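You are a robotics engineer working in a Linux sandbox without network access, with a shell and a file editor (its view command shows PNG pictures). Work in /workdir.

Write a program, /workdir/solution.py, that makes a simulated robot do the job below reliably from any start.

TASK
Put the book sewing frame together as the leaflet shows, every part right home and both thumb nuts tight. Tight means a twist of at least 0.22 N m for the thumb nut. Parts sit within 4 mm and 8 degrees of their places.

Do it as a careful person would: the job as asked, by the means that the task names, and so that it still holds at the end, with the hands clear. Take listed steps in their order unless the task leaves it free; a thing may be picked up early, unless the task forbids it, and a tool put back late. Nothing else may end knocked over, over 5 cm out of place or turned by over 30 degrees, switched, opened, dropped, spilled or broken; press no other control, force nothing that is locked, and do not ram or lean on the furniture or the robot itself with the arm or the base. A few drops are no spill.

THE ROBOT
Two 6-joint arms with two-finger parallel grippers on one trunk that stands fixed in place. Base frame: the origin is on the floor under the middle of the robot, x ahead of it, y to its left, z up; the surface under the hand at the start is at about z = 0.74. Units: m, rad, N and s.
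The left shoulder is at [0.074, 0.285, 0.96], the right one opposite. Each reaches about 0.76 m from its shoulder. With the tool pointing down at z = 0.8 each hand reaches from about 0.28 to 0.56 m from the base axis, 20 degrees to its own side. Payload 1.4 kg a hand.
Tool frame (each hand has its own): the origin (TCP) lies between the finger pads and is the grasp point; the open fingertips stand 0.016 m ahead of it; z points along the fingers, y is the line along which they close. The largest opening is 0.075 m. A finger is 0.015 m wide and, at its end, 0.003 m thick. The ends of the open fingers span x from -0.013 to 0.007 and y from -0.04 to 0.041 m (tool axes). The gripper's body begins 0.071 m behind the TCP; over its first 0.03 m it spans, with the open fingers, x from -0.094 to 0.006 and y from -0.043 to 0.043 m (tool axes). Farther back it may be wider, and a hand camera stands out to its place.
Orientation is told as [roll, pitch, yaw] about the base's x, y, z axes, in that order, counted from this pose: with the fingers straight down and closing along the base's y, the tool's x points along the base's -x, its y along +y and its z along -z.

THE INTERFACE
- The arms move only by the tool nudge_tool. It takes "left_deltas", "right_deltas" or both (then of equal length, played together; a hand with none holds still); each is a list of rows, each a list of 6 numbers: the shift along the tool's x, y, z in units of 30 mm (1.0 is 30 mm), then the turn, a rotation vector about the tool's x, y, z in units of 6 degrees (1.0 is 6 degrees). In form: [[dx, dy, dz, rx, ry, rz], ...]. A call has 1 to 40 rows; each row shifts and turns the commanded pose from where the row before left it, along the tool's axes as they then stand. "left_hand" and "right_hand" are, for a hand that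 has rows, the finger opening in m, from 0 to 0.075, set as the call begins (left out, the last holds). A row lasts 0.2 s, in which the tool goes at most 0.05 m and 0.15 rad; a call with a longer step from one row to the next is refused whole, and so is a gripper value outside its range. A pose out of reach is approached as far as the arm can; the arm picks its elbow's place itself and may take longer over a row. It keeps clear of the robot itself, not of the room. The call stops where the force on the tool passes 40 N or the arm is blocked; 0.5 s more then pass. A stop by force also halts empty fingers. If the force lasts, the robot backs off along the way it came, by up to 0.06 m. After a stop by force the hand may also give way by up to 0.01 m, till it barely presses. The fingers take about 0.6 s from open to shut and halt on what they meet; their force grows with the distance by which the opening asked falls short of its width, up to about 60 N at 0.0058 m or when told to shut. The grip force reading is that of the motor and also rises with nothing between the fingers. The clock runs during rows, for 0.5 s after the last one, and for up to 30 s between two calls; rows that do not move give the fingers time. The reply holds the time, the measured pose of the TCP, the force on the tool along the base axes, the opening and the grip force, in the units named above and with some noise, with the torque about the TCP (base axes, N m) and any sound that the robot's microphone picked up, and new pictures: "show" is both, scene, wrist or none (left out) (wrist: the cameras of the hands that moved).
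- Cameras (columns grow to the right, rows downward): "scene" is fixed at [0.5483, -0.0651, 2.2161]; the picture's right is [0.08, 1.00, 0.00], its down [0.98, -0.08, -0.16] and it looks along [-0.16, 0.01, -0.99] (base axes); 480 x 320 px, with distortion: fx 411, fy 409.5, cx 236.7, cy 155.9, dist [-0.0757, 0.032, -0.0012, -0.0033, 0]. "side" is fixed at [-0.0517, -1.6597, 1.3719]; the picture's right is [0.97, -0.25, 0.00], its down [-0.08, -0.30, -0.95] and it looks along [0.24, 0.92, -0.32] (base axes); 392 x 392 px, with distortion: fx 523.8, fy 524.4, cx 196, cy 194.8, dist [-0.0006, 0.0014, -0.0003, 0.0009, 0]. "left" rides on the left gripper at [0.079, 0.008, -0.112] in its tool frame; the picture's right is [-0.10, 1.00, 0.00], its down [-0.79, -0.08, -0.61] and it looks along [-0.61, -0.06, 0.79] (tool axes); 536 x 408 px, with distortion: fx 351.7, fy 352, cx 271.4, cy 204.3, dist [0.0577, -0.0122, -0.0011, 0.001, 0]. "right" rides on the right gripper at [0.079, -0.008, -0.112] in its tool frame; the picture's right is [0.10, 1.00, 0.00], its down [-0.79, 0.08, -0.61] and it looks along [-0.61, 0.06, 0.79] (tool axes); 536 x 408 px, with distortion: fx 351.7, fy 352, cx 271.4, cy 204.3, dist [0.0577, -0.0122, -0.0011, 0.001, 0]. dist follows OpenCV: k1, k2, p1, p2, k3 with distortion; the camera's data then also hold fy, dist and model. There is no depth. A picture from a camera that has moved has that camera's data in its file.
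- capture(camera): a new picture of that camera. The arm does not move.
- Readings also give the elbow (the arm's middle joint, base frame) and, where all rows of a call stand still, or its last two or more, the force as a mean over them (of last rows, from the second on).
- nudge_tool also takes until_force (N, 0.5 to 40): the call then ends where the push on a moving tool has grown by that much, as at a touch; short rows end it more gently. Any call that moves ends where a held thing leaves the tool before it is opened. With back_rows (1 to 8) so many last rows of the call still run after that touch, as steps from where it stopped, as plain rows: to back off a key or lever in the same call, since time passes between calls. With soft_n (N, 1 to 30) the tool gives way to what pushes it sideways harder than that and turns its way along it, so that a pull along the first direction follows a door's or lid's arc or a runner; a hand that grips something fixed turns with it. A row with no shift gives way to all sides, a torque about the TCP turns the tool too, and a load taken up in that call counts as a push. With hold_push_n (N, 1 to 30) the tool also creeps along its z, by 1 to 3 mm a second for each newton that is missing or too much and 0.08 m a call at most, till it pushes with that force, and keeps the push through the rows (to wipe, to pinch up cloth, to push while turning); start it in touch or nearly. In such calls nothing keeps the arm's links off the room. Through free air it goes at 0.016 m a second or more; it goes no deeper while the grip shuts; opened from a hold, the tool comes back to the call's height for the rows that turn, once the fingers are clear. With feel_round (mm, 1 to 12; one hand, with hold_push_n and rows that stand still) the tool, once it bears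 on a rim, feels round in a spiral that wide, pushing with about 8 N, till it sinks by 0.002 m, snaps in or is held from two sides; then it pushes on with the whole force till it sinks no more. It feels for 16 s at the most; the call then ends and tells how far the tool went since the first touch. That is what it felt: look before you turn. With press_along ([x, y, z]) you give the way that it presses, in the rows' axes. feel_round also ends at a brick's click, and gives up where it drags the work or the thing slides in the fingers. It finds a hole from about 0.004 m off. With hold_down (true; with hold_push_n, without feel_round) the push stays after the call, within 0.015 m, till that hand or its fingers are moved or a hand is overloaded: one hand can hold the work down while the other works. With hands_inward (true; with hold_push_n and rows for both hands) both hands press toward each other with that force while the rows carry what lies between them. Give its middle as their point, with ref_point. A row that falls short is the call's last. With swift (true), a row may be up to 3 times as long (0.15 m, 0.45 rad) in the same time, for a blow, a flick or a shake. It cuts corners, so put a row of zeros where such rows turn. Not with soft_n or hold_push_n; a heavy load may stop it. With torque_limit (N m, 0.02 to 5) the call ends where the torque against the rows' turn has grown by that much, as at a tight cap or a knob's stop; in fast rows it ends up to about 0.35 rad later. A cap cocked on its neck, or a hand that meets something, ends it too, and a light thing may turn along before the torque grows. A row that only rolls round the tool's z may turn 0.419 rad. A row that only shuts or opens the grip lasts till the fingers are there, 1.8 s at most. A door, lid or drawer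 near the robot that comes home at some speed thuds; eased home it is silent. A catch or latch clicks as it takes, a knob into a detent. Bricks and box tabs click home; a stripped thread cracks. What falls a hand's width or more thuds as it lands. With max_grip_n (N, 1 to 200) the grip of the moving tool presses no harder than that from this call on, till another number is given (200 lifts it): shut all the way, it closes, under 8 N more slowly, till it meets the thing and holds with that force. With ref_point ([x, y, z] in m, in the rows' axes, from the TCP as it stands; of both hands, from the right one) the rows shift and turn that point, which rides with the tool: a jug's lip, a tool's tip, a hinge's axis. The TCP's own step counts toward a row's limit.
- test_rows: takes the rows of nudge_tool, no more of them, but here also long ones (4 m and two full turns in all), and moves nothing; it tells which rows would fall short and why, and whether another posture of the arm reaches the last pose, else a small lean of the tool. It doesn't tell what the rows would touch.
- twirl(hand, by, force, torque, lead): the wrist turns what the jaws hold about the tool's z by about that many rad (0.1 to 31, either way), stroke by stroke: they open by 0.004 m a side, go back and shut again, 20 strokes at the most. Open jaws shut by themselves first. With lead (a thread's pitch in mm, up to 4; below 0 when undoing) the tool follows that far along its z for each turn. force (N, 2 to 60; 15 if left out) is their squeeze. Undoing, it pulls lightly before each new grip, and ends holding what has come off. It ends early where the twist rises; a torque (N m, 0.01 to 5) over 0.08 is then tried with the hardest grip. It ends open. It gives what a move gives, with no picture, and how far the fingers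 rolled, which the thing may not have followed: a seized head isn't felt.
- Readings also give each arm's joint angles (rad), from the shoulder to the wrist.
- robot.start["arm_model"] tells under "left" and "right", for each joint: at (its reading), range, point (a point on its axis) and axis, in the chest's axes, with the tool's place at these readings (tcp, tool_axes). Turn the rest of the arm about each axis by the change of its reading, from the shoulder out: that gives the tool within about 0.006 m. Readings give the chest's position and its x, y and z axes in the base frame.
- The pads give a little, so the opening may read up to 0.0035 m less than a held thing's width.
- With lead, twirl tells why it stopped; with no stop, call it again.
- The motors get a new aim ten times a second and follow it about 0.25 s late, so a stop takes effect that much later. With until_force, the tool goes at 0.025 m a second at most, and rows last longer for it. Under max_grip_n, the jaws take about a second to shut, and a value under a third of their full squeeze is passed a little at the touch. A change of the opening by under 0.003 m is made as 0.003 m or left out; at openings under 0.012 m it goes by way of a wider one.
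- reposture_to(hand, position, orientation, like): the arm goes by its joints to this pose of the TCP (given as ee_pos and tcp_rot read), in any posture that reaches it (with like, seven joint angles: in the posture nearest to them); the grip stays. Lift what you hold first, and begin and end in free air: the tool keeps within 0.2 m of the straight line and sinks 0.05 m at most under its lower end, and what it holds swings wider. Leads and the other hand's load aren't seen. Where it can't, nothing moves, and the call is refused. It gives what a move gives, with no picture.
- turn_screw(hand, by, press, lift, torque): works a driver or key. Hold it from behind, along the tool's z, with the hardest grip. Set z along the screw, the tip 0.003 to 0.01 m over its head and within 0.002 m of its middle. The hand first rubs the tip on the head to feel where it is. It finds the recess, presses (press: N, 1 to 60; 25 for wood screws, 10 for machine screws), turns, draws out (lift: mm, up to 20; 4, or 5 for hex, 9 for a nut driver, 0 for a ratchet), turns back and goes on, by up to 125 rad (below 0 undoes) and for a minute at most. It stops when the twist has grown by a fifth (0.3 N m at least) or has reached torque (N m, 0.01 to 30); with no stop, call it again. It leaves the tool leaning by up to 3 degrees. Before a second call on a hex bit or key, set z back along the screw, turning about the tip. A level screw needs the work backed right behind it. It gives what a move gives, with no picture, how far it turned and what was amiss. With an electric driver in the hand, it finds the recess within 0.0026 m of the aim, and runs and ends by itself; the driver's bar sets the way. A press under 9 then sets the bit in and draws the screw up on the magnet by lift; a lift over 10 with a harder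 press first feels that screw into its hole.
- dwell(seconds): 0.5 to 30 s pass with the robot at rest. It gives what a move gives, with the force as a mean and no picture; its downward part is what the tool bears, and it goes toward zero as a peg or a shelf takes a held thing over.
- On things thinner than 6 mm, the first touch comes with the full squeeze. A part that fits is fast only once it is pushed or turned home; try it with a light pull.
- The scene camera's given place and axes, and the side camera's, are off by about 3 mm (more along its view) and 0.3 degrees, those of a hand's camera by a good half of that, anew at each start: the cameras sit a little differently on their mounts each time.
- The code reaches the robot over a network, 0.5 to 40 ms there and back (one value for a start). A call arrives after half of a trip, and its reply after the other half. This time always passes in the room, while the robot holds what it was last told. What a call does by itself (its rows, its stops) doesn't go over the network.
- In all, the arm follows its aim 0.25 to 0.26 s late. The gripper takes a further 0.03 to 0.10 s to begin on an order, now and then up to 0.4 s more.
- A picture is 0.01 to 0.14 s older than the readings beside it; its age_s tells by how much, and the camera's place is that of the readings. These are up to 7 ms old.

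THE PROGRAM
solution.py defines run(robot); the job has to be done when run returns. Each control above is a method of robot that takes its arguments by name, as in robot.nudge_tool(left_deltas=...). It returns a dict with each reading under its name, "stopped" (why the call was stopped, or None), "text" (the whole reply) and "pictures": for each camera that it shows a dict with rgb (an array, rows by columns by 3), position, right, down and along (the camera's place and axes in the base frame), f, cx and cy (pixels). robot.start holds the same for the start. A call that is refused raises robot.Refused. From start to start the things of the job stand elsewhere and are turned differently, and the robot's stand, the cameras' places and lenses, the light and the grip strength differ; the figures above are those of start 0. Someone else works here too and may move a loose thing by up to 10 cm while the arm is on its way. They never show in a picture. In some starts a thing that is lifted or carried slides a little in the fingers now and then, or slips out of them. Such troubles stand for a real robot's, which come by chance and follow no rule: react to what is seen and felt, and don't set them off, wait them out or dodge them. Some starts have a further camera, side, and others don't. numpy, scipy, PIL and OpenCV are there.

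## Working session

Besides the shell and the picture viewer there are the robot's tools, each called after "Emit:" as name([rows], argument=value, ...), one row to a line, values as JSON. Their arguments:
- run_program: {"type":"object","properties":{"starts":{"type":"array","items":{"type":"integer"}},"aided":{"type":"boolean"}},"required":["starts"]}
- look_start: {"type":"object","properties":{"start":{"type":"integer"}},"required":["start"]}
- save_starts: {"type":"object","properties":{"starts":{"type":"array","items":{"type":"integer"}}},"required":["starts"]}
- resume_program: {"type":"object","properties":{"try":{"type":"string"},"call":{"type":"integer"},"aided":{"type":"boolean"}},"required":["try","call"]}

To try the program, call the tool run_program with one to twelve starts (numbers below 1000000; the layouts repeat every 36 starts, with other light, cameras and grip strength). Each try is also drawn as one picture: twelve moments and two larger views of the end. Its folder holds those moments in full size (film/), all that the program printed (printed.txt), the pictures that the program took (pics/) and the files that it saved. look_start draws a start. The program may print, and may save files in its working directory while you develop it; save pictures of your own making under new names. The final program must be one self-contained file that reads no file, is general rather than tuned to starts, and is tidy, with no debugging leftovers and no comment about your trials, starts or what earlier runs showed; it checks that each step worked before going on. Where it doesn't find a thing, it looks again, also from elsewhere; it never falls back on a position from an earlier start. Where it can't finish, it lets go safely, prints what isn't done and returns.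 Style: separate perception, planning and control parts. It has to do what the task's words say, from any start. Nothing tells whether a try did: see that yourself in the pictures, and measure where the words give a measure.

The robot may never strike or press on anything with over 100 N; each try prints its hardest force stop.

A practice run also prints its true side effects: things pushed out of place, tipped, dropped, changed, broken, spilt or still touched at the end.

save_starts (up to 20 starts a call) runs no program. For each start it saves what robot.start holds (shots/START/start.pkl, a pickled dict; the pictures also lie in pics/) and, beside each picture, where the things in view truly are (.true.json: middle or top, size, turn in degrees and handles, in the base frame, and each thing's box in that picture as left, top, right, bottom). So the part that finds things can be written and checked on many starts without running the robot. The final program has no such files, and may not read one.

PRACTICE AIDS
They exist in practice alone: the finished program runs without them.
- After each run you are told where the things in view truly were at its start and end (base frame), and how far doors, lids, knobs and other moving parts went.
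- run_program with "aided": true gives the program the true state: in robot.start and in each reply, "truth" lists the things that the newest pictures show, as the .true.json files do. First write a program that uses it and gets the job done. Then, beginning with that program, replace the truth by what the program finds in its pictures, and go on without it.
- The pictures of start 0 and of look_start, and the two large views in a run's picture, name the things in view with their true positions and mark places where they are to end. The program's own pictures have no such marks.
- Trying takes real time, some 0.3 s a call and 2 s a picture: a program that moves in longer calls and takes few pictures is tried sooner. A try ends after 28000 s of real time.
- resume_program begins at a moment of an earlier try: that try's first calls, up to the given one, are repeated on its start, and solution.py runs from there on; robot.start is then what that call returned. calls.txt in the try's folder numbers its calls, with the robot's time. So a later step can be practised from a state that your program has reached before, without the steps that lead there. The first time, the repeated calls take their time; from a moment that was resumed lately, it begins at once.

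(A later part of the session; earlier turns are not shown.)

```bash
cd /workdir; cat src/k_arm.py src/l_fitting.py src/m_hands.py
```

```text
# ======================================================================================================
# Control
# ======================================================================================================

ROW_UNITS = np.array([0.03] * 3 + [6 * DEG] * 3)
STIFFNESS = np.array([80.0, 80, 80, 10, 10, 10])
SCATTER = np.array([2.0, 3.0, 4.5, 3.2, 2.3, 2.6]) * 1e-3


def read_tool(reply, side):
    turn = Rotation.from_euler("xyz", reply[side + "_tcp_rot"]).as_matrix()
    return pose(reply[side + "_ee_pos"], turn @ FINGERS_DOWN)


class Lag:
    """Learns how far each joint trails its aim: a bias, and friction against the way it goes."""

    DOUBT = np.array([[1, 3, 3, 3, 2, 1], [1.5, 4, 4, 3, 2, 2]]).T * 1e-3

    def __init__(self):
        self.parts = np.array([np.zeros(6), [6, 6.5, 15, 11, 11.7, 11.5]]).T * 1e-3
        self.covariance = self.DOUBT[:, :, None] ** 2 * np.eye(2)

    def lead(self, q, change):
        """How far past its goal each joint has to be aimed to make this change. Friction grows with the load."""
        upper, fore, wrist = np.cumsum(q[1:4])
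        hand = math.sin(wrist) * (1 + math.cos(q[4])) / 2
        loads = np.abs([0, 2.3 * (hand + 4 * math.sin(fore - 0.25) + 6.5 * math.sin(upper)), 0, 10 * hand, 0, 0])
        return self.parts[:, 0] + (self.parts[:, 1] + loads * 1e-3) * np.clip(change / 0.0005, -1, 1)

    def forget(self, distance):
        self.covariance += min(1.0, distance / 0.25) * ((0.7 * self.DOUBT[:, :, None]) ** 2 * np.eye(2) - self.covariance)

    def learn(self, change, miss):
        for k in np.flatnonzero(abs(change) > 0.0005):
            row = np.array([1, np.sign(change[k])])
            cross = self.covariance[k] @ row
            gain = cross / (row @ cross + SCATTER[k] ** 2)
            self.parts[k] += gain * np.clip(miss[k], -0.012, 0.012)
            self.covariance[k] -= np.outer(gain, cross)


class Arm:
    """Drives one arm by its joints, aiming past each goal by the lag that the joint's friction takes up."""

    SLOP = spread(0.7, 0.2)

    def __init__(self, robot, world, side):
        self.robot, self.world, self.side = robot, world, side
        base = np.add(robot.start["chest position"], robot.start["arm_model"][side]["point"][0])
        self.kinematics = Kinematics([base[0], base[1], robot.start["chest position"][2]])
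        self.linkage = Linkage(world, self.kinematics)
        self.hand = world.put(Node(world, side), self.linkage, np.eye(4), self.SLOP)
        self.held = None
        self.lag = Lag()
        self.command = read_tool(robot.start, side)
        self.aim = self.linkage.q = self.kinematics.joints(self.command)
        self.in_step = False
        self._read(robot.start)

    @property
    def q(self):
        return self.linkage.q

    def tool(self):
        return self.hand.pose()

    def balls(self):
        return np.vstack([*placed_balls(self.tool(), hand_balls(self.opening)), arm_balls(self.kinematics, self.q)])

    def joints(self, tool):
        """The joint readings that put the hand at a pose near its present one."""
        tool = tool @ inverse(self.hand.local)
        q = self.linkage.joints(tool, self.linkage.leaning)
        if np.isnan(q).any():
            raise Setback(f"the {self.side} arm does not reach")
        return self._past_play(q)

    def _past_play(self, q):
        leaning = np.clip(self.linkage.leaning + (q - self.q) / 0.0005, -1, 1)
        return np.clip(q + Linkage.PLAY * (leaning - self.linkage.leaning), LOWEST_JOINTS - 0.03, HIGHEST_JOINTS + 0.02)

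    def _read(self, reply):
        q = self.kinematics.joints(read_tool(reply, self.side))
        moved = np.nan_to_num(q - self.q)
        self.linkage.leaning = np.clip(self.linkage.leaning + moved / np.maximum(Linkage.PLAY, 0.002), -1, 1)
        self.linkage.q = self.q + moved
        self.world.fade(self.hand, 0.96 * math.exp(-norm(moved) / 0.8), self.SLOP)
        self.opening = reply[self.side + "_width"]
        self.reply = reply

    def synchronise(self):
        """Gives the robot the commanded pose outright, since rows only tell it changes."""
        angles = Rotation.from_matrix(self.command[:3, :3] @ FINGERS_DOWN).as_euler("xyz")
        try:
            self._read(self.robot.reposture_to(hand=self.side, position=self.command[:3, 3].tolist(),
                                               orientation=angles.tolist()))
            self.in_step = True
        except self.robot.Refused:
            pass

    def lose_step(self):
        self.aim, self.command, self.in_step = self.q, self.kinematics.tool(self.q), False

    def send(self, aims, still=0, opening=None, **options):
        """Plays joint aims, a row for each. Returns False where the robot ended the call early."""
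        rows = []
        for aim in aims:
            aim = np.clip(aim, LOWEST_JOINTS - [0, 0, 0.15, 0.05, 0.08, 0.06], HIGHEST_JOINTS + 0.04)
            twist = twist_between(self.command, self.kinematics.tool(aim))
            count = math.ceil(max(norm(twist[:3]) / 0.045, norm(twist[3:]) / 0.14, 1e-6))
            for k in range(count):
                tool = self.kinematics.tool(self.aim + (aim - self.aim) * (k + 1) / count)
                rows.append((twist_between(self.command, tool) / ROW_UNITS).tolist())
                self.command = tool
            self.aim = aim
        rows += [[0.0] * 6] * still
        if opening is not None:
            options[self.side + "_hand"] = float(opening)
        for k in range(0, len(rows), 40):
            self._read(self.robot.nudge_tool(**{self.side + "_deltas": rows[k:k + 40]}, **options))
            if self.reply["stopped"] or "out of reach" in self.reply["text"]:
                self.lose_step()
                return False
        return True

    def offset_for(self, point, force, torque=(0, 0, 0)):
        """How far the aim has to be shifted for the hand to exert a force and a torque at a point."""
        wrench = np.concatenate([force, torque + np.cross(point - self.tool()[:3, 3], force)])
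        return self.kinematics.jacobian(self.q).T @ wrench / STIFFNESS

    def follow(self, path, still=1, extra=0.0, learn=True, **options):
        """Moves through joint angles, a row for each."""
        changes = np.diff([self.q, *path], axis=0)
        aims = [q + self.lag.lead(q, change) + extra for q, change in zip(path, changes)]
        before = self.q
        if not self.send(aims, still, **options):
            raise Setback(f"the {self.side} arm stopped: {self.reply['stopped'] or 'out of reach'}")
        self.lag.forget(way_length(before, self.q) + 0.003)
        if learn:
            self.lag.learn(changes[-1], path[-1] - self.q)

    def line(self, tool, step=0.008, **options):
        start = self.tool()
        twist = twist_between(start, tool)
        count = max(1, math.ceil(max(norm(twist[:3]) / step, norm(twist[3:]) / 0.1)))
        self.follow([self.joints(start @ from_twist(twist * (k + 1) / count)) for k in range(count)], **options)

    def effects(self, point):
        """How a point that rides with the hand shifts and turns with each joint."""
        return adjoint(pose(self.tool()[:3, 3] - point)) @ self.linkage.jacobian()

    def settle(self, tool, point, weights, tries=3):
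        """Steps toward a pose, by as few joints as will do, till the weighted miss at a point of the hand is under 1."""
        subsets = np.array(list(itertools.product((0, 1), repeat=6)))
        for _ in range(tries):
            now = self.tool()
            miss = weights @ np.concatenate([apply(tool, point) - apply(now, point), rot_vector(tool @ inverse(now))])
            if norm(miss) < 1:
                return True
            effects = (weights @ self.effects(apply(now, point))) * subsets[:, None]
            changes = np.linalg.pinv(effects) @ miss * subsets
            left = norm((effects @ changes[..., None])[..., 0] - miss) ** 2 + 0.5 * ((effects * SCATTER) ** 2).sum((1, 2))
            self.follow([self._past_play(self.q + changes[1 + left[1:].argmin()])])
        return False

    def dip(self, point, depth):
        """Lowers a point by the shoulder alone, so that friction keeps the other joints just where they are."""
        change = -np.eye(6)[1] * depth / self.effects(point)[2, 1]
        self.follow([self.q + change * share for share in ((0.35, 0.7, 1) if depth > 0 else (1,))], learn=False)

    def grip(self, opening, still=3, **options):
        """Lets the joints go slack, and moves the fingers if an opening is given."""
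        self.send([self.q + self.lag.lead(self.q, 0)], still, opening, **options)


class Fitting:
    """A held part on its way to its seat, which is given in the frame of a base."""

    def __init__(self, arm, base, local):
        self.arm, self.part, self.base, self.local = arm, arm.held, base, local
        surface = self.part.shape.surface
        self.span = 0 if KINDS[self.part.name].turns > 4 else min(surface[surface[:, 2] < 0.01, 0].max(), POSTS[1] * MM)
        self.sole = Z * (0 if self.seat()[2, 2] > 0 else surface[:, 2].max())

    def seat(self):
        return self.base.pose() @ self.local

    def foot(self):
        return apply(self.part.pose(), self.sole)

    def height(self):
        """How far the part's higher end stands above its place."""
        ends = self.sole + np.outer((-1, 1), X) * self.span
        return (apply(self.part.pose(), ends) - apply(self.seat(), ends))[:, 2].max()

    def tool(self, height):
        return pose(height * Z) @ self.seat() @ inverse(self.part.local)

    def _slant(self):
        """The foot's twist for each metre that a dip raises it."""
        effect = self.arm.effects(self.foot())[:, 1]
        return effect / effect[2]

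    def landing(self, height):
        """The shift and the turn against the seat with which a dip from here passes a height."""
        off = np.concatenate([self.foot() - apply(self.seat(), self.sole), rot_vector(self.part.pose() @ inverse(self.seat()))])
        return (off - self._slant() * (off[2] - height))[[0, 1, 5]]

    def hover(self, height, above, mark):
        """The tool pose, point and weights for settling where a dip will pass a height with this shift and turn."""
        slant, sole = self._slant(), apply(self.seat(), self.sole)
        off = np.array([mark[0], mark[1], height, 0, 0, mark[2]]) + above * slant
        tool = pose(off[:3]) @ turned_about(sole, rot(off[3:])) @ self.seat() @ inverse(self.part.local)
        shear = np.eye(6)
        shear[:, 2] -= slant * [1, 1, 0, 1, 1, 1]
        tolerance = [0.5 * MM, 0.5 * MM, 2.2 * MM, 0.03, 1.5 * MM / max(self.span, 0.05), 0.5 * MM / max(self.span, 0.01)]
        weights = adjoint(pose(axes=self.seat()[:3, :3].T)) @ shear / np.array(tolerance)[:, None]
        return tool, apply(self.part.local, self.sole), weights


class Hunt:
    """Where a hole may truly be, as a shift along x and y and a turn against where it is believed to be."""

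    CATCH = 0.9 * MM

    def __init__(self, span, sight):
        draws = np.random.default_rng(0).standard_t(4, (500, 4)).clip(-5, 5)
        self.scale = np.array([1, 1, span])
        self.marks = np.column_stack([draws[:, :2] * 0.6 * MM + draws[:, 2:3] * sight[:2] * MM, draws[:, 3] * 0.004])
        self.odds = np.ones(len(draws))

    def _catches(self, tried):
        return np.exp(-(norm((tried[..., None, :] - self.marks) * self.scale) / self.CATCH) ** 3)

    def best(self):
        chances = self._catches(self.marks) * self.odds
        return np.average(self.marks, 0, chances[chances.sum(1).argmax()])

    def rule_out(self, tried):
        self.odds *= 1 - 0.9 * self._catches(tried)


class Hands:
    """What the arms can do. One of them works while the other is parked."""

    HOVER = 0.004
    GRASP_WEIGHTS = np.diag(1 / np.array([1.5 * MM] * 3 + [2.5 * DEG] * 3))

    def __init__(self, bench):
        self.bench, self.world, self.arms = bench, bench.world, list(bench.arms.values())

    # --- Moving and looking ---

    def planner(self, arm, opening=None):
        load = arm.held and (arm.held.shape, arm.held.local)
        bodies = bodies_of(self.bench, (arm.held,))
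        return Planner(arm, self.bench.level, bodies, opening or arm.opening, None if opening else load)

    def travel(self, arm, q):
        path = self.planner(arm).route(q) if np.isfinite(q).all() else None
        if path is None:
            raise Setback(f"there is no free way for the {arm.side} arm")
        arm.follow(path, still=2)

    def park(self, arm):
        parked = PARKED * [SIDES[arm.side], 1, 1, 1, 1, 1]
        if way_length(arm.q, parked) > 0.05:
            self.travel(arm, parked)

    def go(self, arm, tool):
        for other in self.arms:
            if other is not arm:
                self.park(other)
        self.travel(arm, self.planner(arm).joints(tool))
        arm.synchronise()

    def view(self, point, distance, earlier, arms=None):
        """Looks at a point from a place that is not among the earlier ones, and adds that place to them."""
        arm, tool = plan_view(self.bench, point, distance, arms or [arm for arm in self.arms if not arm.held], earlier)
        if arm is None:
            return {}
        self.go(arm, tool)
        if arm.opening < WIDEST - 0.005:
            arm.grip(WIDEST)
        earlier.append(self.bench.eyes.cameras[arm.side].pose()[:3, 3])
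        return self.bench.look(arm)

    # --- Taking and letting go ---

    def reach_for(self, arm, part, grasp, approach=APPROACH):
        """Brings the open fingers round a part."""
        def tool(back):
            return part.pose() @ grasp @ pose(-back * Z)

        planned = tool(0)
        self.go(arm, tool(approach))
        if arm.opening < open_width(part.name) - 0.003:
            arm.grip(open_width(part.name))
        if not self.bench.look(arm).get(part):
            raise Missing(part)
        if norm(twist_between(planned, tool(0)) * [1, 1, 1, 0.05, 0.05, 0.05]) > 0.012:
            raise Setback(f"the {part.name} lies otherwise than it seemed")
        arm.line(tool(0.02), opening=open_width(part.name))
        if self.bench.look(arm).get(part) is False:
            raise Missing(part)
        arm.line(tool(0.001), 0.006)
        arm.settle(tool(0), np.zeros(3), self.GRASP_WEIGHTS, 2)

    @staticmethod
    def grips(arm, part):
        return abs(arm.opening + 1.2 * MM - KINDS[part.name].grip.width * MM) < 2.5 * MM

    def squeeze(self, arm, part, force=200):
        arm.grip(0, max_grip_n=force)
        if not self.grips(arm, part):
            arm.grip(0)
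        if not self.grips(arm, part):
            self.back_off(arm, part)
            raise Setback(f"the fingers missed the {part.name}")

    def back_off(self, arm, part):
        arm.grip(None, still=0)
        arm.grip(max(open_width(part.name), min(arm.opening + 0.008, WIDEST)))
        for shift in (-0.025 * arm.tool()[:3, 2], 0.02 * Z, -0.012 * arm.tool()[:3, 2]):
            if np.isfinite(self.planner(arm).joints(pose(shift) @ arm.tool())).all():
                return arm.line(pose(shift) @ arm.tool())

    def pick(self, arm, part, grasp):
        self.reach_for(arm, part, grasp)
        self.squeeze(arm, part)
        self.bench.take_up(part, arm)
        arm.line(pose(LIFT * Z) @ arm.tool(), 0.006, still=2, learn=False)
        self.check_hold(arm)

    def check_hold(self, arm):
        if not self.grips(arm, arm.held):
            raise Setback(f"the {arm.held.name} slipped")
        return self.bench.look(arm)

    def put_down(self, arm, goal):
        part = arm.held
        self.go(arm, pose(0.02 * Z) @ goal @ inverse(part.local))
        self.check_hold(arm)
        arm.line(pose(0.003 * Z) @ goal @ inverse(part.local), 0.006)
        arm.line(pose(-0.002 * Z) @ goal @ inverse(part.local), 0.003, learn=False)
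        arm.held = None
        self.world.put(part, None, pose((part.pose() - goal)[:3, 3] * [1, 1, 0]) @ goal, 0)
        self.world.loosen(part, spread((2, 2, 0), (0, 0, min(5, 0.2 / part.shape.radius))), level_frame(part))
        self.back_off(arm, part)
        if not self.bench.look(arm).get(part):
            raise Missing(part)

    # --- Fitting ---

    def insert(self, arm, base, seat_pose, depth):
        """Slides the held part down into or onto its seat, given in the frame of the base, and leaves it there."""
        part, bench = arm.held, self.bench
        planner = self.planner(arm, open_width(part.name))
        goals = base.pose() @ seat_pose @ KINDS[part.name].symmetries
        cost, _, goal = plan_placing(planner, inverse(part.local)[None], np.zeros(1), goals, depth)
        if np.isinf(cost):
            raise Awkward(f"the {part.name} cannot be fitted as it is held")
        fitting = Fitting(arm, base, inverse(base.pose()) @ goal)
        self.go(arm, fitting.tool(depth + OVERHEAD))
        if self.check_hold(arm).get(bench.bed) is False:
            raise Missing(bench.bed)
        arm.line(fitting.tool(depth + self.HOVER + 0.003), 0.006, still=2)
        self.check_hold(arm)
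        self.find_way_in(fitting, depth)
        self.slide_home(fitting, planner)
        arm.held = None
        self.world.put(part, base, fitting.local, SEATED_PLAY[part.name] + spread((0, 0, 2), 0))
        self.back_off(arm, part)
        if bench.look(arm).get(part) and fitting.height() > 0.003:
            raise Setback(f"the {part.name} is not right home")
        self.world.constrain(part, base, np.eye(6)[2], twist_between(part.local, fitting.local)[2], 0.1 * MM)

    def find_way_in(self, fitting, depth):
        """Lines the part up just above its way in and dips it, till it goes in instead of landing on the rim."""
        arm, part = fitting.arm, fitting.part
        eye = self.bench.eyes.cameras[arm.side].pose()[:3, 3]
        hunt = Hunt(fitting.span, unit(fitting.foot() - eye))
        for attempt in range(15):
            mark = hunt.best()
            for _ in range(5):
                if arm.settle(*fitting.hover(depth, self.HOVER, mark), tries=1):
                    break
            tried = fitting.landing(depth)
            arm.dip(fitting.foot(), fitting.height() - depth + 0.008)
            if fitting.height() < depth - 0.003:
                self.world.loosen(part, IN_HAND_PLAY, inverse(part.local))
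                self.check_hold(arm)
                if fitting.height() < depth - 0.0025:
                    return
            hunt.rule_out(tried)
            arm.dip(fitting.foot(), min(fitting.height() - depth, 0) - self.HOVER - 0.002)
            self.world.loosen(part, IN_HAND_PLAY, inverse(part.local))
            if attempt % 2:
                self.check_hold(arm)
        arm.line(fitting.tool(depth + OVERHEAD))
        raise Setback(f"the {part.name} does not go in")

    def slide_home(self, fitting, planner):
        """Lowers a part that has entered as far as the fingers have room, and presses it there."""
        arm, part = fitting.arm, fitting.part
        heights = np.arange(9) * MM
        gaps_left = planner.clearance(np.nan_to_num(arm.linkage.joints(np.array([fitting.tool(h) for h in heights]))))
        end = heights[np.argmax(gaps_left >= min(0.001, gaps_left.max()))]
        self.world.loosen(part, spread((0.5, 0.5, 0), 0))
        self.world.constrain(part, fitting.base, np.eye(6)[:2], twist_between(part.pose(), fitting.seat())[:2], 0.6 * MM)
        push = 0
        for _ in range(12):
            before = fitting.height()
            step = max(end, before - 0.016)
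            push = max(push, 2 * (step == 0))
            arm.line(fitting.tool(step), 0.005, learn=False, extra=arm.offset_for(fitting.foot(), -push * Z))
            if step == end and fitting.height() < end + 0.002:
                self.world.loosen(part, IN_HAND_PLAY, inverse(part.local))
                self.check_hold(arm)
                if fitting.height() < end + 0.002:
                    return
            if fitting.height() > before - 0.002:
                push = min(push + 3, 12)
        raise Setback(f"the {part.name} sticks on its way home")

    def drag(self, arm, anchor, grasp, target):
        """Slides the bed to a pose by an anchor that sits in it."""
        bed, step = self.bench.bed, 0.012
        self.reach_for(arm, anchor, grasp)
        self.squeeze(arm, anchor)
        start, placed = arm.tool(), bed.pose()
        way = (target @ inverse(placed) @ start - start)[:3, 3]
        turn = heading(target @ inverse(placed))

        def along(distance):
            return pose(unit(way) * distance) @ turned_about(start[:3, 3], rot_z(turn * distance / norm(way))) @ start

        def done():
            return (arm.tool() - start)[:3, 3] @ unit(way)

        pull, trim = 3.0, np.zeros(6)
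        try:
            for _ in range(round(norm(way) / step) + 12):
                before = done()
                if before > norm(way) - 0.005 or not self.grips(arm, anchor):
                    break
                trim = np.clip(trim + 0.4 * (arm.joints(along(before)) - arm.q), -0.06, 0.06)
                extra = trim + arm.offset_for(arm.tool()[:3, 3], pull * unit(way) - 2 * Z)
                arm.follow([arm.joints(along(before + share * step)) for share in (0.5, 1)], 0, extra, learn=False)
                pull = np.clip(pull + 1.5 * (1 - (done() - before) / step), 0, 18)
        finally:
            moved = pose((arm.tool() - start)[:3, 3] * [1, 1, 0]) @ turned_about(start[:3, 3], rot_z(heading(arm.tool() @ inverse(start))))
            self.world.put(bed, None, moved @ placed, spread((5, 5, 0), (0, 0, 4)))
            self.back_off(arm, anchor)
        if not self.bench.look(arm).get(bed):
            raise Missing(bed)

    # --- Screwing ---

    def screw(self, nut, upright, arm, grasp, headings):
        """Runs a nut down its stud, stroke by stroke with a light grip, and then tightens it."""
        def tools(angles):
            return pose(apply(upright.pose(), NUT_TIGHT * Z), rot_z(angles)) @ grasp

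        self.go(arm, tools(headings[0]) @ pose(-0.02 * Z))
        arm.grip(open_width("nut"))
        self.bench.look(arm)
        arm.line(tools(headings[0]), 0.006)
        for stroke in range(round(3 * NUT_TURNS / abs(headings[0] - headings[-1]))):
            arm.settle(tools(headings[0]), np.zeros(3), 1.5 * self.GRASP_WEIGHTS)
            self.squeeze(arm, nut, 8)
            self.sweep(arm, tools(headings))
            arm.grip(open_width("nut"))
            arm.follow([arm.joints(tool) for tool in tools(headings[::-1])], still=2)
            self.world.loosen(nut, spread((0, 0, 1), (0, 0, 15)))
            self.bench.look(arm)

    def sweep(self, arm, tools):
        arm.follow([arm.joints(tool) for tool in tools], learn=False)
```

```bash
cd /workdir; cat src/p_job.py dev/mock.py dev/dbg.py dev/ed.py dev/lay.py dev/mont.py; sed -n 1,25p dev/e7.py
```

```text
# ======================================================================================================
# The job
# ======================================================================================================

EASY_TRANSFER = {"anchor": 3, "upright": 3, "collar": 2.5, "crossbar": 2.5, "nut": 2, "hanger": 2.6}


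class Job:
    def __init__(self, robot):
        world = World()
        arms = {side: Arm(robot, world, side) for side in SIDES}
        self.bench = Bench(world, arms, Eyes(robot, world, arms))
        self.hands = Hands(self.bench)
        self.chance = np.random.default_rng(0)
        self.parts, self.filled, self.tight = {}, [], []

    def build(self):
        self.persist(self.survey)
        bed = self.bench.bed
        target = plan_bed(self.bench)
        for step in STEPS:
            seats = sorted(step, key=lambda seat: (target @ seat_on_bed(seat))[1, 3])
            self.parts.update(zip(seats, sorted(self.bench.things[step[0].kind], key=lambda part: middle_of(part)[1])))
        self.persist(self.lay_out, target)
        for seat in SEATS:
            self.persist(self.fit, seat)
            if seat is SEATS[0]:
                self.persist(self.draw_bed_near, target)
            if seat.kind == "nut":
                self.persist(self.tighten, seat)

    def persist(self, action, *arguments, tries=10):
        """Repeats an action, putting right what went wrong in between, till it works."""
        trouble = None
        for _ in range(tries):
            try:
                if trouble:
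                    self.recover(trouble)
                return action(*arguments)
            except Setback as setback:
                trouble = setback
        raise trouble

    def recover(self, trouble):
        for arm in self.hands.arms:
            part = arm.held
            if part:
                arm.grip(0)
            if part and not self.hands.grips(arm, part):
                arm.held = None
                self.bench.lose(part)
                self.hands.back_off(arm, part)
            elif part and isinstance(trouble, Awkward):
                self.lay_down(arm)
        if isinstance(trouble, Missing):
            self.check_on(trouble.thing)
        self.find_missing()

    # --- Finding ---

    def survey(self):
        """Finds the bed and the stands, and lets each arm learn from them how far off its readings are."""
        bench = self.bench
        self.overlook()
        if not all(map(bench.knows, bench.things["bed"] + bench.things["stand"])):
            raise Setback("the bed or a stand is not to be seen")
        for arm in self.hands.arms:
            stand = min(bench.things["stand"], key=lambda stand: norm(middle_of(stand) - arm.kinematics.base))
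            for thing, distances in ((bench.bed, [0.37, 0.28]), (stand, [0.33])):
                earlier = []
                for _ in range(6):
                    if distances and self.hands.view(middle_of(thing) + 0.015 * Z, distances[0], earlier, [arm]).get(thing):
                        distances = distances[thing not in bench.unread:]
                if distances:
                    raise Setback(f"the {thing.name} cannot be made out")
        self.find_missing()

    def overlook(self):
        for arm in self.hands.arms:
            self.hands.park(arm)
        return self.bench.overlook()

    def check_on(self, thing):
        """Looks again, from elsewhere, for a thing that did not show, and gives it up for lost if it still does not."""
        seen = self.hands.view(middle_of(thing) + 0.01 * Z, 0.2 + 0.7 * thing.shape.radius, [])
        if not seen.get(thing):
            carried = thing.parent in self.bench.things["stand"] + [self.bench.bed] and not seen.get(thing.parent)
            self.bench.lose(thing.parent if carried else thing)

    def find_missing(self):
        earlier = []
        for place in self.places_to_search() if self.bench.missing() else ():
            if not self.bench.missing():
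                break
            self.hands.view(np.array([*place[:2], self.bench.floor(place) + 0.01]), 0.27, earlier)
        if self.bench.missing():
            raise Setback(f"a {self.bench.missing()[0]} cannot be found")

    def places_to_search(self):
        """Where lost things were last, then where the scene camera shows something, then all over the table."""
        bench = self.bench
        for thing in itertools.chain(*bench.things.values()):
            for _ in range(3):
                if not bench.knows(thing) and thing.local[2, 3] > 0 and thing.name not in FURNITURE:
                    yield middle_of(thing)
        if not bench.missing():
            return
        for place in self.overlook():
            if all(norm(middle_of(thing) - place) > 0.04 for thing in bench.world.things):
                yield place
        for y, x in itertools.product((0.1, 0.3, 0.52, -0.1, -0.3, -0.52), (0.3, 0.47, 0.64)):
            yield np.array([x, y, bench.level])

    # --- Laying out ---

    def lay_out(self, target):
        """Moves loose parts out of the bed's way, and to where they can be taken once the frame stands."""
        bench = self.bench
        taken = [(bench.bed.shape, placed) for placed in slide(bench.bed.pose(), target, 7)]
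        bar_seat, small = STEPS[3][0], [self.parts[seat] for seat in STEPS[4] + STEPS[5]]
        bar_move = self.plan_move(bar_seat, target, taken, small)
        room_for_bar = [(KINDS["crossbar"].shape, bar_move.goal)] if bar_move else []
        for seat in sorted(STEPS[4] + STEPS[5], key=lambda seat: middle_of(self.parts[seat])[1]):
            self.persist(self.move_aside, seat, target, taken + room_for_bar, tries=6)
        if bar_move:
            self.persist(self.move_aside, bar_seat, target, taken, bar_move.goal, tries=6)

    def plan_move(self, seat, bed, taken, movable=(), first_choice=None):
        """A transfer that brings a seat's part to a better place, or None if it lies well enough."""
        bench, part = self.bench, self.parts[seat]
        used = [self.parts[other] for other in SEATS[:SEATS.index(seat) + 1] if other in self.filled or other.kind != seat.kind]
        future = bodies_of(bench, [part, bench.bed, *used, *movable]) + frame_bodies(bed, seat)

        def onward(placed):
            return plan_transfer(bench, part.name, placed, goals_of(bed, seat), seat.depth * MM, future).cost

        def trouble(placed):
            return onward(placed) + 0.4 * sum(gaps([(part.shape, placed)], t.shape, t.pose()[None])[0] < 0.015 for t in movable)

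        in_the_way = taken and gaps(taken, part.shape, part.pose()[None])[0] < 0.008
        staying = np.inf if in_the_way else min(onward(part.pose()), 100)
        if staying < EASY_TRANSFER[part.name]:
            return None
        move = plan_shift(bench, part, bodies_of(bench, [part, *movable]), taken, trouble, self.chance, first_choice)
        return move if move.arm and min(onward(move.goal), 99) < staying - 0.4 else None

    def move_aside(self, seat, bed, taken, first_choice=None):
        for _ in range(2):
            move = self.plan_move(seat, bed, taken, first_choice=first_choice)
            if move is None:
                return
            self.hands.pick(move.arm, self.parts[seat], move.grasp)
            self.hands.put_down(move.arm, move.goal)

    def lay_down(self, arm):
        """Lays what a hand holds on a free spot of the table."""
        part = arm.held
        spots = free_spots(self.bench, part.name, bodies_of(self.bench, (part,)), self.chance)[:200]
        goals = (spots[:, None] @ KINDS[part.name].symmetries).reshape(-1, 4, 4)
        planner = self.hands.planner(arm, open_width(part.name))
        cost, _, goal = plan_placing(planner, inverse(part.local)[None], np.zeros(1), goals, 0.02)
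        if np.isinf(cost):
            raise Setback(f"there is no place to lay the {part.name} down")
        self.hands.put_down(arm, goal)

    def draw_bed_near(self, target):
        bench, anchor = self.bench, self.parts[SEATS[0]]
        for _ in range(3):
            if norm((bench.bed.pose() - target)[:3, 3]) < 0.02:
                return
            others = bodies_of(bench, (bench.bed, anchor))
            before, after = (others + [(bench.bed.shape, placed)] for placed in (bench.bed.pose(), target))
            move = plan_transfer(bench, "anchor", anchor.pose(), (target @ anchor.local)[None], 0, before, after)
            if move.arm is None:
                raise Setback("the bed cannot be drawn near")
            self.hands.drag(move.arm, anchor, move.grasp, target)

    # --- Putting together ---

    def base_of(self, seat):
        """The thing that takes a seat's part, and the seat's pose in its frame."""
        if seat.base == "bed":
            return self.bench.bed, seat_on_bed(seat)
        under = next(other for other in SEATS if other.kind == seat.base and other.x in (seat.x, 0))
        base = self.parts[under]
        ways = seat_on_bed(under) @ KINDS[seat.base].symmetries
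        return base, inverse(min(ways, key=lambda way: norm(twist_between(way, base.local)))) @ seat_on_bed(seat)

    def fit(self, seat):
        bench, part = self.bench, self.parts[seat]

        def plan():
            goals = goals_of(bench.bed.pose(), seat)
            return plan_transfer(bench, seat.kind, part.pose(), goals, seat.depth * MM, bodies_of(bench, (part,)))

        arm = next((arm for arm in self.hands.arms if arm.held is part), None)
        if arm is None:
            if plan().cost > EASY_TRANSFER[seat.kind] + 1:
                self.move_aside(seat, bench.bed.pose(), [])
            _, arm, grasp, _ = plan()
            if arm is None:
                raise Setback(f"the {seat.kind} cannot be taken where it lies")
            self.hands.pick(arm, part, grasp)
        self.hands.insert(arm, *self.base_of(seat), seat.depth * MM)
        self.filled.append(seat)

    def tighten(self, seat):
        nut, (upright, _) = self.parts[seat], self.base_of(seat)
        cost, *stroke = plan_strokes(self.bench, apply(upright.pose(), NUT_TIGHT * Z), bodies_of(self.bench, (nut,)))
        if np.isinf(cost):
            raise Setback("a thumb nut cannot be turned where it is")
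        self.hands.screw(nut, upright, *stroke)
        self.tight.append(seat)


"""Plan-only test: the world model itself stands in for the room."""
import sys,time,pickle,os,glob,traceback
sys.path.insert(0,'/workdir/dev')
from lay import things
for f in sorted(glob.glob('/workdir/src/[a-p]_*.py')): exec(compile(open(f).read(),f,'exec'))
np.set_printoptions(precision=2,suppress=True,linewidth=200)
V='-v' in sys.argv
ST={}
def send(self,aims,still=0,opening=None,**k):
    self.linkage.q=np.array(aims[-1]); self.aim=self.q; ST['t']+=.2*(len(aims)+still)+.5
    if opening is not None: self.opening=opening if opening else ST['w']
    return True
Arm.send=send; Arm.synchronise=lambda s:None; Lag.lead=lambda s,q,c:np.zeros(6); Arm.offset_for=lambda s,*a:0; Linkage.PLAY=np.zeros(6)
Eyes.check_mount=lambda s,p:None
Bench.look=lambda s,a:dict.fromkeys(s.world.things,True)
sq=Hands.squeeze
def squeeze(s,arm,part,force=200): ST['w']=KINDS[part.name].grip.width*MM-.001; sq(s,arm,part,force)
Hands.squeeze=squeeze
pk=Hands.pick
def pick(s,arm,part,g):
    T=part.pose()@g; ST['log'].append(f"{part.name[:2]}{arm.side[0].upper()}{-T[2,0]:.1f}"); pk(s,arm,part,g)
Hands.pick=pick
pd=Hands.put_down
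def put_down(s,arm,goal): ST['log'][-1]+='>'; pd(s,arm,goal)
Hands.put_down=put_down
def screw(s,nut,up,arm,grasp,h):
    ST['log'].append(f"[{arm.side[0]} {grasp[0,2]:.1f} {(h[0]-h[-1])/DEG:.0f}]"); T=pose(apply(up.pose(),NUT_TIGHT*Z),rot_z(h[0]))@grasp; s.go(arm,T@pose(-.02*Z)); arm.line(T); s.back_off(arm,nut)
Hands.screw=screw
rc=Job.recover
def recover(s,t): ST['log'].append(f'!!{t}'); rc(s,t)
Job.recover=recover
ex=Planner._explore
def explore(s,*a): ST['log'].append('~'); return ex(s,*a)
Planner._explore=explore
pb=plan_bed
def plan_bed(b):
    r=pb(b); ST['log'].append(f"bed {(r-b.bed.pose())[:2,3]} {heading(r@inverse(b.bed.pose())):.2f} slot {(r@seat_on_bed(STEPS[3][0]))[:2,3]}"); return r
def survey(self):
    b=self.bench; W=b.world; T=things(ST['s']); g=lambda n:[t for t in T if t['name']==n]
    f=f"/workdir/dev/tables/{ST['s']}.pkl"
    for a in self.hands.arms: self.hands.park(a)
    if os.path.exists(f): b.outline,b.leaflet=pickle.load(open(f,'rb'))
    else: b._find_table(b.eyes.picture('scene',self.bench.eyes.robot.start['pictures']['scene']))
    P=lambda t:pose([*t['c'][:2],.74],rot_z(t['yaw']*DEG)); b.unread=[]
    def add(k,parent,T): n=next(n for n in b.things[k] if not b.knows(n)); return W.put(n,parent,T,spread(.1,.1))
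    add('bed',None,P(g('frame bed')[0])); add('crossbar',None,P(g('crossbar')[0]))
    for u in g('upright'):
        o=-1 if u['c'][1]>0 else 1; st=add('stand',None,P(u)@pose([-.0615*o,-.0375,0]))
        for k,l in stand_load(o): add(k,st,l)
    for t in g('thumb nut'): add('nut',None,P(t))
    for t in g('tape hanger'):
        r=resting('hanger',79 if t.get('tilt',79)>30 else 0); add('hanger',None,P(t)@pose(-apply(r,KINDS['hanger'].shape.middle)*[1,1,0])@r)
Job.survey=survey
if __name__=='__main__':
  for s in [int(a) for a in sys.argv[1:] if a.isdigit()]:
    class R: start=pickle.load(open(f'/workdir/shots/{s}/start.pkl','rb'))
    ST.update(s=s,t=0,log=[]); t=time.time(); J=Job(R)
    try: J.build(); r='OK'
    except Setback as e: r='FAIL'
    print(s,r,f"{time.time()-t:.0f}s sim {ST['t']:.0f}",*ST['log'][:45],flush=True)


# ---- development aids (not part of the final program) ----
import pickle as _pk, time as _tm, traceback as _tb
np.set_printoptions(precision=1, suppress=True, linewidth=190)
_N = [0]
_LOG = open('log.txt', 'w'); _print = print
def print(*a, **k): _print(*a, file=_LOG, flush=True)
_LAST = {}
def _flush():
    if _LAST.get('im') is not None:
        cv2.imwrite(f"d{_LAST['n']:03d}_{_LAST['name']}.jpg", _LAST['im'][..., ::-1], [1, 85]); _LAST['im'] = None
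_pic0 = Eyes.picture
def _picture(self, name, data):
    _flush(); p = _pic0(self, name, data); _N[0] += 1; p.n = _N[0]
    im = (255 * (np.asarray(data['rgb']) / 255.) ** 0.75).astype(np.uint8)
    _LAST.update(n=p.n, name=name, im=cv2.resize(im, None, fx=2, fy=2, interpolation=cv2.INTER_CUBIC))
    return p
Eyes.picture = _picture
def _draw(self, picture, thing, T, col):
    if _LAST.get('im') is None or _LAST['n'] != picture.n: return
    S = inverse(picture.camera.pose()) @ T; eye = inverse(S)[:3, 3]; E = thing.shape.edges(eye)
    k = self.unhidden(picture, apply(T, E.points), (thing,)) & ~thing.shape.hides(eye, E.points + 0.001 * E.outward, -0.15 * MM)
    for u, v in picture.project(apply(S, E.points[k])):
        cv2.circle(_LAST['im'], (int(round(2 * u + .5)), int(round(2 * v + .5))), 1, col, -1)
_best0 = EdgeFit.best
def _best(self, *a, **k):
    m = _best0(self, *a, **k); _LAST['m'] = m; return m
EdgeFit.best = _best
_track0 = Eyes.track
def _track(self, picture, thing, *a, **k):
    r = _track0(self, picture, thing, *a, **k); m = _LAST['m']
    if m is not None:
        print(f"    p{picture.n} {thing.name} {r} {m.share:.2f}/{m.count}", m.twist[:3] * 1e3, m.twist[3:] / DEG)
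        _draw(self, picture, thing, thing.pose(), (0, 255, 255) if r else (255, 0, 255))
    return r
Eyes.track = _track
_read0 = Arm._read
def _read(self, reply):
    _read0(self, reply)
    odd = [l for l in reply['text'].split('\n') if not l.startswith(('left_', 'right_', 'chest', 't:')) and 'joints allow' not in l]
    if odd: print('  !!', reply.get('t'), odd)
Arm._read = _read
def show(T): return f"{T[:3, 3] * 1e3} {rot_vector(T) / DEG}"
_LAG = open('lag.txt', 'w')
_send0 = Arm.send
def _send(self, aims, *a, **k):
    q0, a0 = self.q.copy(), self.aim.copy(); r = _send0(self, aims, *a, **k)
    if r:
        prev = aims[-2] if len(aims) > 1 else a0
        _print(self.side, self.held.name if self.held else '-', len(aims), *np.round(np.concatenate([q0, a0, prev, self.aim, self.q]), 5), file=_LAG, flush=True)
    return r
Arm.send = _send
def sub(f,a,b,n=1):
    f='/workdir/'+f; s=open(f).read(); assert a in s,(f,a); open(f,'w').write(s.replace(a,b,n))
def between(f,a,b,new):
    f='/workdir/'+f; s=open(f).read(); i=s.index(a); j=s.index(b,i) if b else len(s); open(f,'w').write(s[:i]+new+s[j:])
import json,glob,numpy as np
def things(s):
    out=[]
    for f in sorted(glob.glob(f'/workdir/shots/{s}/pics/*.true.json'),key=lambda f:'scene' not in f):
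        for t in json.load(open(f))['things']:
            c=t.get('centre') or t.get('top')
            if c is None: continue
            if not any(o['name']==t['name'] and np.linalg.norm(np.subtract(o['c'],c))<.003 for o in out):
                t['c']=c; out.append(t)
    return out
if __name__=='__main__':
  for s in range(36):
    T=things(s); g=lambda n:[t for t in T if t['name']==n]
    f=lambda t,y=True:f"({t['c'][0]*100:.0f},{t['c'][1]*100:.0f}"+(f",{t.get('yaw',0):.0f})" if y else ")")
    print(s,'bed',*map(f,g('frame bed')),'bar',*map(f,g('crossbar')),'up',*map(f,g('upright')),'nut',*[f(t,0) for t in g('thumb nut')],'h',*map(f,g('tape hanger')))
import sys,glob
from PIL import Image, ImageDraw
def mont(fs,out='/workdir/v/a.png',cols=3,crop=None,scale=1,rot=True):
    ims=[]
    for f in fs:
        im=Image.open(f).convert('RGB')
        if crop: im=im.crop(crop)
        if rot: im=im.rotate(180)
        if scale!=1: im=im.resize((int(im.width*scale),int(im.height*scale)),Image.BICUBIC)
        ImageDraw.Draw(im).text((2,2),f.split('/')[-1][:-4],fill=(255,255,0))
        ims.append(im)
    w=max(i.width for i in ims);h=max(i.height for i in ims)
    W=Image.new('RGB',(w*min(cols,len(ims)),h*((len(ims)+cols-1)//cols)))
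    for i,im in enumerate(ims): W.paste(im,((i%cols)*w,(i//cols)*h))
    W.save(out)
class Scene: pass
def setup(robot):
    S = Scene(); W = S.world = World(); S.level = 0.74; S.fixtures = []
    S.arms = {s: Arm(robot, W, s) for s in SIDES}; S.eyes = Eyes(robot, W, S.arms)
    tr = robot.start['truth']
    P = lambda t, z: pose([*t['centre'][:2], z], rot_z(t['yaw'] * DEG))
    get = lambda n: [t for t in tr if t['name'] == n]
    def add(n, parent, T, cov, shape=None): return W.put(Node(W, n, shape or SHAPES[n]), parent, T, cov)
    flat = spread((2, 2, 0), (0, 0, .7))
    S.bed = add('bed', None, P(get('frame bed')[0], .74), flat); S.bar = add('crossbar', None, P(get('crossbar')[0], .74), flat)
    S.st = {}
    for u in get('upright'):
        side = 'left' if u['centre'][1] > 0 else 'right'; o = -SIDES[side]
        st = add('stand', None, P(u, .74) @ pose([-.0615 * o, -.0375, 0]), flat, stand_shape(o))
        S.st[side] = dict(stand=st, anchors=[add('anchor', st, pose([x, -.0375, .016]), spread((.6, .6, .1), (3, .3, 1.5))) for x in (-.0605 * o, 0)],
                          upright=add('upright', st, pose([.0615 * o, .0375, .010]), spread((.6, .6, .1), (.3, .3, 1))), collar=add('collar', st, pose([.0615 * o, -.0356, .028]), spread((1, 1, .1), 0)))
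    S.nuts = [add('nut', None, P(t, .74), flat) for t in get('thumb nut')]
    for a in S.arms.values(): a.synchronise()
    return S
def look(S, A, things=None):
    p = S.eyes.take(A.side)
    for t in things or S.world.things:
        if S.eyes.track(p, t, .6) is False and t is A.held:
            S.world.loosen(t, spread((6, .5, 10), (1, 6, 1)), inverse(t.local)); S.eyes.track(p, t, .6)
def go(S, A, T, **k):
```

```bash
cd /workdir; python dev/lay.py; OMP_NUM_THREADS=1 python dev/mock.py 0 6
```

```text
0 bed (44,-10,-86) bar (26,-6,-89) up (46,35,-106) (39,-48,-102) nut (31,14) (50,-30) h (26,28,130) (21,21,85) (51,-38,166) (33,-18,2)
1 bed (55,15,-83) bar (35,26,-83) up (54,49,-88) (58,-24,-81) nut (63,48) (32,4) h (58,36,-179) (36,58,-92) (33,-4,-142) (34,-20,-173)
2 bed (49,-1,-85) bar (32,-0,-74) up (51,38,-90) (51,-43,-94) nut (35,24) (31,-29) h (65,33,36) (60,22,-78) (70,-41,153) (59,-25,62)
3 bed (48,17,-85) bar (32,14,84) up (46,55,-102) (50,-28,-107) nut (25,20) (26,-25) h (64,49,-30) (27,38,6) (34,-10,7) (45,-4,-24)
4 bed (54,2,-89) bar (36,-1,66) up (46,39,-79) (57,-35,-102) nut (31,31) (41,-36) h (66,40,83) (57,42,-139) (31,-21,-112) (41,-26,158)
5 bed (52,3,-81) bar (32,2,-79) up (53,37,-91) (55,-38,-105) nut (30,34) (39,-32) h (62,45,88) (33,24,-135) (41,-23,5) (63,-48,-172)
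6 bed (61,6,-90) bar (38,15,97) up (54,40,-92) (50,-29,-70) nut (68,32) (42,-9) h (53,54,-68) (61,34,-137) (33,-8,50) (59,-24,-107)
7 bed (46,-1,91) bar (25,-28,88) up (49,33,-88) (40,-43,-109) nut (62,17) (52,-35) h (29,5,152) (28,16,-67) (52,-27,-70) (37,-21,90)
8 bed (58,15,86) bar (41,22,87) up (55,55,-85) (55,-27,-98) nut (36,49) (39,3) h (68,45,-156) (51,64,-104) (45,-1,173) (31,4,94)
9 bed (44,7,-88) bar (28,0,-80) up (34,47,-74) (38,-32,-77) nut (25,20) (47,-16) h (47,32,130) (31,23,-118) (20,-16,-166) (49,-29,42)
10 bed (56,-1,-97) bar (44,-4,90) up (52,38,-88) (59,-40,-97) nut (33,32) (43,-29) h (44,48,-156) (38,16,158) (37,4,106) (37,-22,-130)
11 bed (56,8,-93) bar (33,10,-77) up (62,46,-121) (55,-32,-80) nut (40,38) (44,-0) h (38,31,-75) (41,16,14) (44,-9,169) (33,-11,-79)
12 bed (50,2,-72) bar (28,12,-97) up (46,44,-87) (41,-36,-92) nut (46,24) (30,-15) h (51,56,-99) (57,36,-94) (68,-15,-47) (63,-20,120)
13 bed (49,18,-76) bar (30,16,-103) up (52,55,-81) (43,-24,-76) nut (29,44) (28,-4) h (38,46,13) (26,54,-168) (46,-5,-179) (57,-6,179)
14 bed (51,5,-63) bar (33,-1,-90) up (58,42,-95) (53,-32,-99) nut (65,35) (38,-24) h (38,39,168) (71,46,-10) (72,-30,173) (65,-20,3)
15 bed (58,8,-76) bar (42,1,-94) up (56,43,-90) (54,-35,-94) nut (64,32) (35,-11) h (49,50,123) (36,23,129) (37,-26,141) (68,-30,103)
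16 bed (47,-1,-90) bar (32,3,-91) up (45,41,-90) (49,-35,-57) nut (27,20) (26,-17) h (58,21,-14) (48,20,-101) (26,-25,57) (38,-24,63)
17 bed (52,7,98) bar (33,12,88) up (56,43,-90) (58,-36,-88) nut (42,32) (42,-23) h (69,30,16) (38,14,108) (65,-18,-25) (42,-34,16)
18 bed (56,-3,-77) bar (41,-0,-88) up (49,37,-72) (49,-40,-87) nut (32,11) (30,-32) h (66,22,-74) (28,-4,-148) (66,-32,-36) (36,-48,-100)
19 bed (52,2,-95) bar (39,6,-87) up (44,41,-86) (38,-29,-90) nut (58,24) (24,-27) h (27,30,-163) (31,13,12) (50,-40,51) (62,-32,-113)
20 bed (60,0,-83) bar (42,-2,96) up (54,39,-86) (54,-38,-78) nut (37,33) (36,-24) h (67,37,-129) (43,18,172) (34,-9,81) (67,-23,6)
21 bed (53,6,-102) bar (36,-2,-92) up (61,43,-78) (50,-32,-93) nut (35,41) (32,-26) h (44,29,93) (36,20,-26) (58,-27,-73) (34,-37,76)
22 bed (46,2,-88) bar (29,6,-98) up (45,38,-81) (41,-33,-90) nut (22,19) (22,-10) h (20,28,3) (26,42,156) (20,-22,-16) (33,-42,-107)
23 bed (46,8,-100) bar (28,4,-86) up (38,47,-83) (45,-28,-107) nut (52,33) (24,-16) h (40,60,-68) (29,55,-17) (61,-13,-56) (50,-35,94)
24 bed (55,10,-122) bar (35,16,-92) up (53,45,-93) (62,-32,-77) nut (60,32) (44,-17) h (44,57,-137) (36,50,-153) (39,-27,-171) (45,-24,-16)
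25 bed (43,-4,90) bar (26,-4,-88) up (39,36,-71) (39,-42,-88) nut (24,22) (48,-30) h (20,36,130) (41,50,56) (20,-27,51) (52,-40,-153)
26 bed (49,-8,-85) bar (33,-0,95) up (52,31,-108) (41,-46,-102) nut (29,30) (26,-38) h (24,6,84) (30,23,7) (25,-9,-100) (56,-38,175)
27 bed (54,12,-93) bar (39,4,-89) up (56,48,-93) (61,-31,-91) nut (39,37) (31,4) h (40,27,-123) (49,60,150) (40,-29,72) (30,-13,106)
28 bed (60,3,-103) bar (44,-6,-91) up (57,38,-93) (53,-40,-68) nut (42,37) (37,-4) h (56,48,24) (69,33,-176) (56,-35,-154) (33,-20,-11)
29 bed (48,10,-88) bar (30,11,100) up (45,50,-91) (49,-33,-88) nut (58,42) (32,-12) h (59,30,-38) (29,41,-62) (55,-14,2) (31,-20,-14)
30 bed (47,4,-96) bar (25,7,85) up (39,44,-100) (45,-32,-89) nut (34,17) (28,-17) h (32,6,-33) (46,30,90) (34,-17,-150) (44,-15,81)
31 bed (60,-0,-107) bar (41,-2,90) up (47,42,-68) (57,-38,-95) nut (37,20) (35,-25) h (69,25,160) (52,24,-102) (35,-14,-39) (43,-41,135)
32 bed (54,1,-87) bar (35,-2,77) up (45,45,-87) (52,-32,-92) nut (36,23) (36,-32) h (59,25,-164) (33,16,88) (32,-25,-164) (63,-22,124)
33 bed (56,4,-89) bar (35,7,-72) up (46,43,-81) (57,-32,-70) nut (55,29) (42,-14) h (29,28,166) (30,38,-43) (34,-21,85) (35,-29,159)
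34 bed (51,9,-83) bar (31,14,-117) up (45,48,-87) (40,-30,-112) nut (29,34) (26,-7) h (28,44,-111) (54,47,-159) (55,-17,-145) (34,-5,-67)
35 bed (56,4,-96) bar (40,7,-82) up (44,40,-114) (54,-36,-79) nut (30,20) (62,-17) h (51,26,-180) (61,32,-93) (31,-17,0) (32,-8,31)
0 OK 7s sim 446 bed [0. 0.] 0.00 slot [ 0.4 -0.1] anR0.1 anR0.4 anL0.4 anL0.4 upL0.4 upR0.1 ~ ~ coR0.2 ~ coL0.4 crR0.4 nuL0.4 [l 0.2 179] nuR0.2 ~ [r 0.0 222] haR-0.3 haR-0.4 haL-0.3 haL-0.4
6 FAIL 40s sim 101 bed [-0.21  0.  ] 0.00 slot [0.36 0.07] nuR0.1> haR0.2> haL0.5> crL0.2> !!the anchor cannot be taken where it lies !!the anchor cannot be taken where it lies !!the anchor cannot be taken where it lies !!the anchor cannot be taken where it lies !!the anchor cannot be taken where it lies !!the anchor cannot be taken where it lies !!the anchor cannot be taken where it lies !!the anchor cannot be taken where it lies !!the anchor cannot be taken where it lies
```

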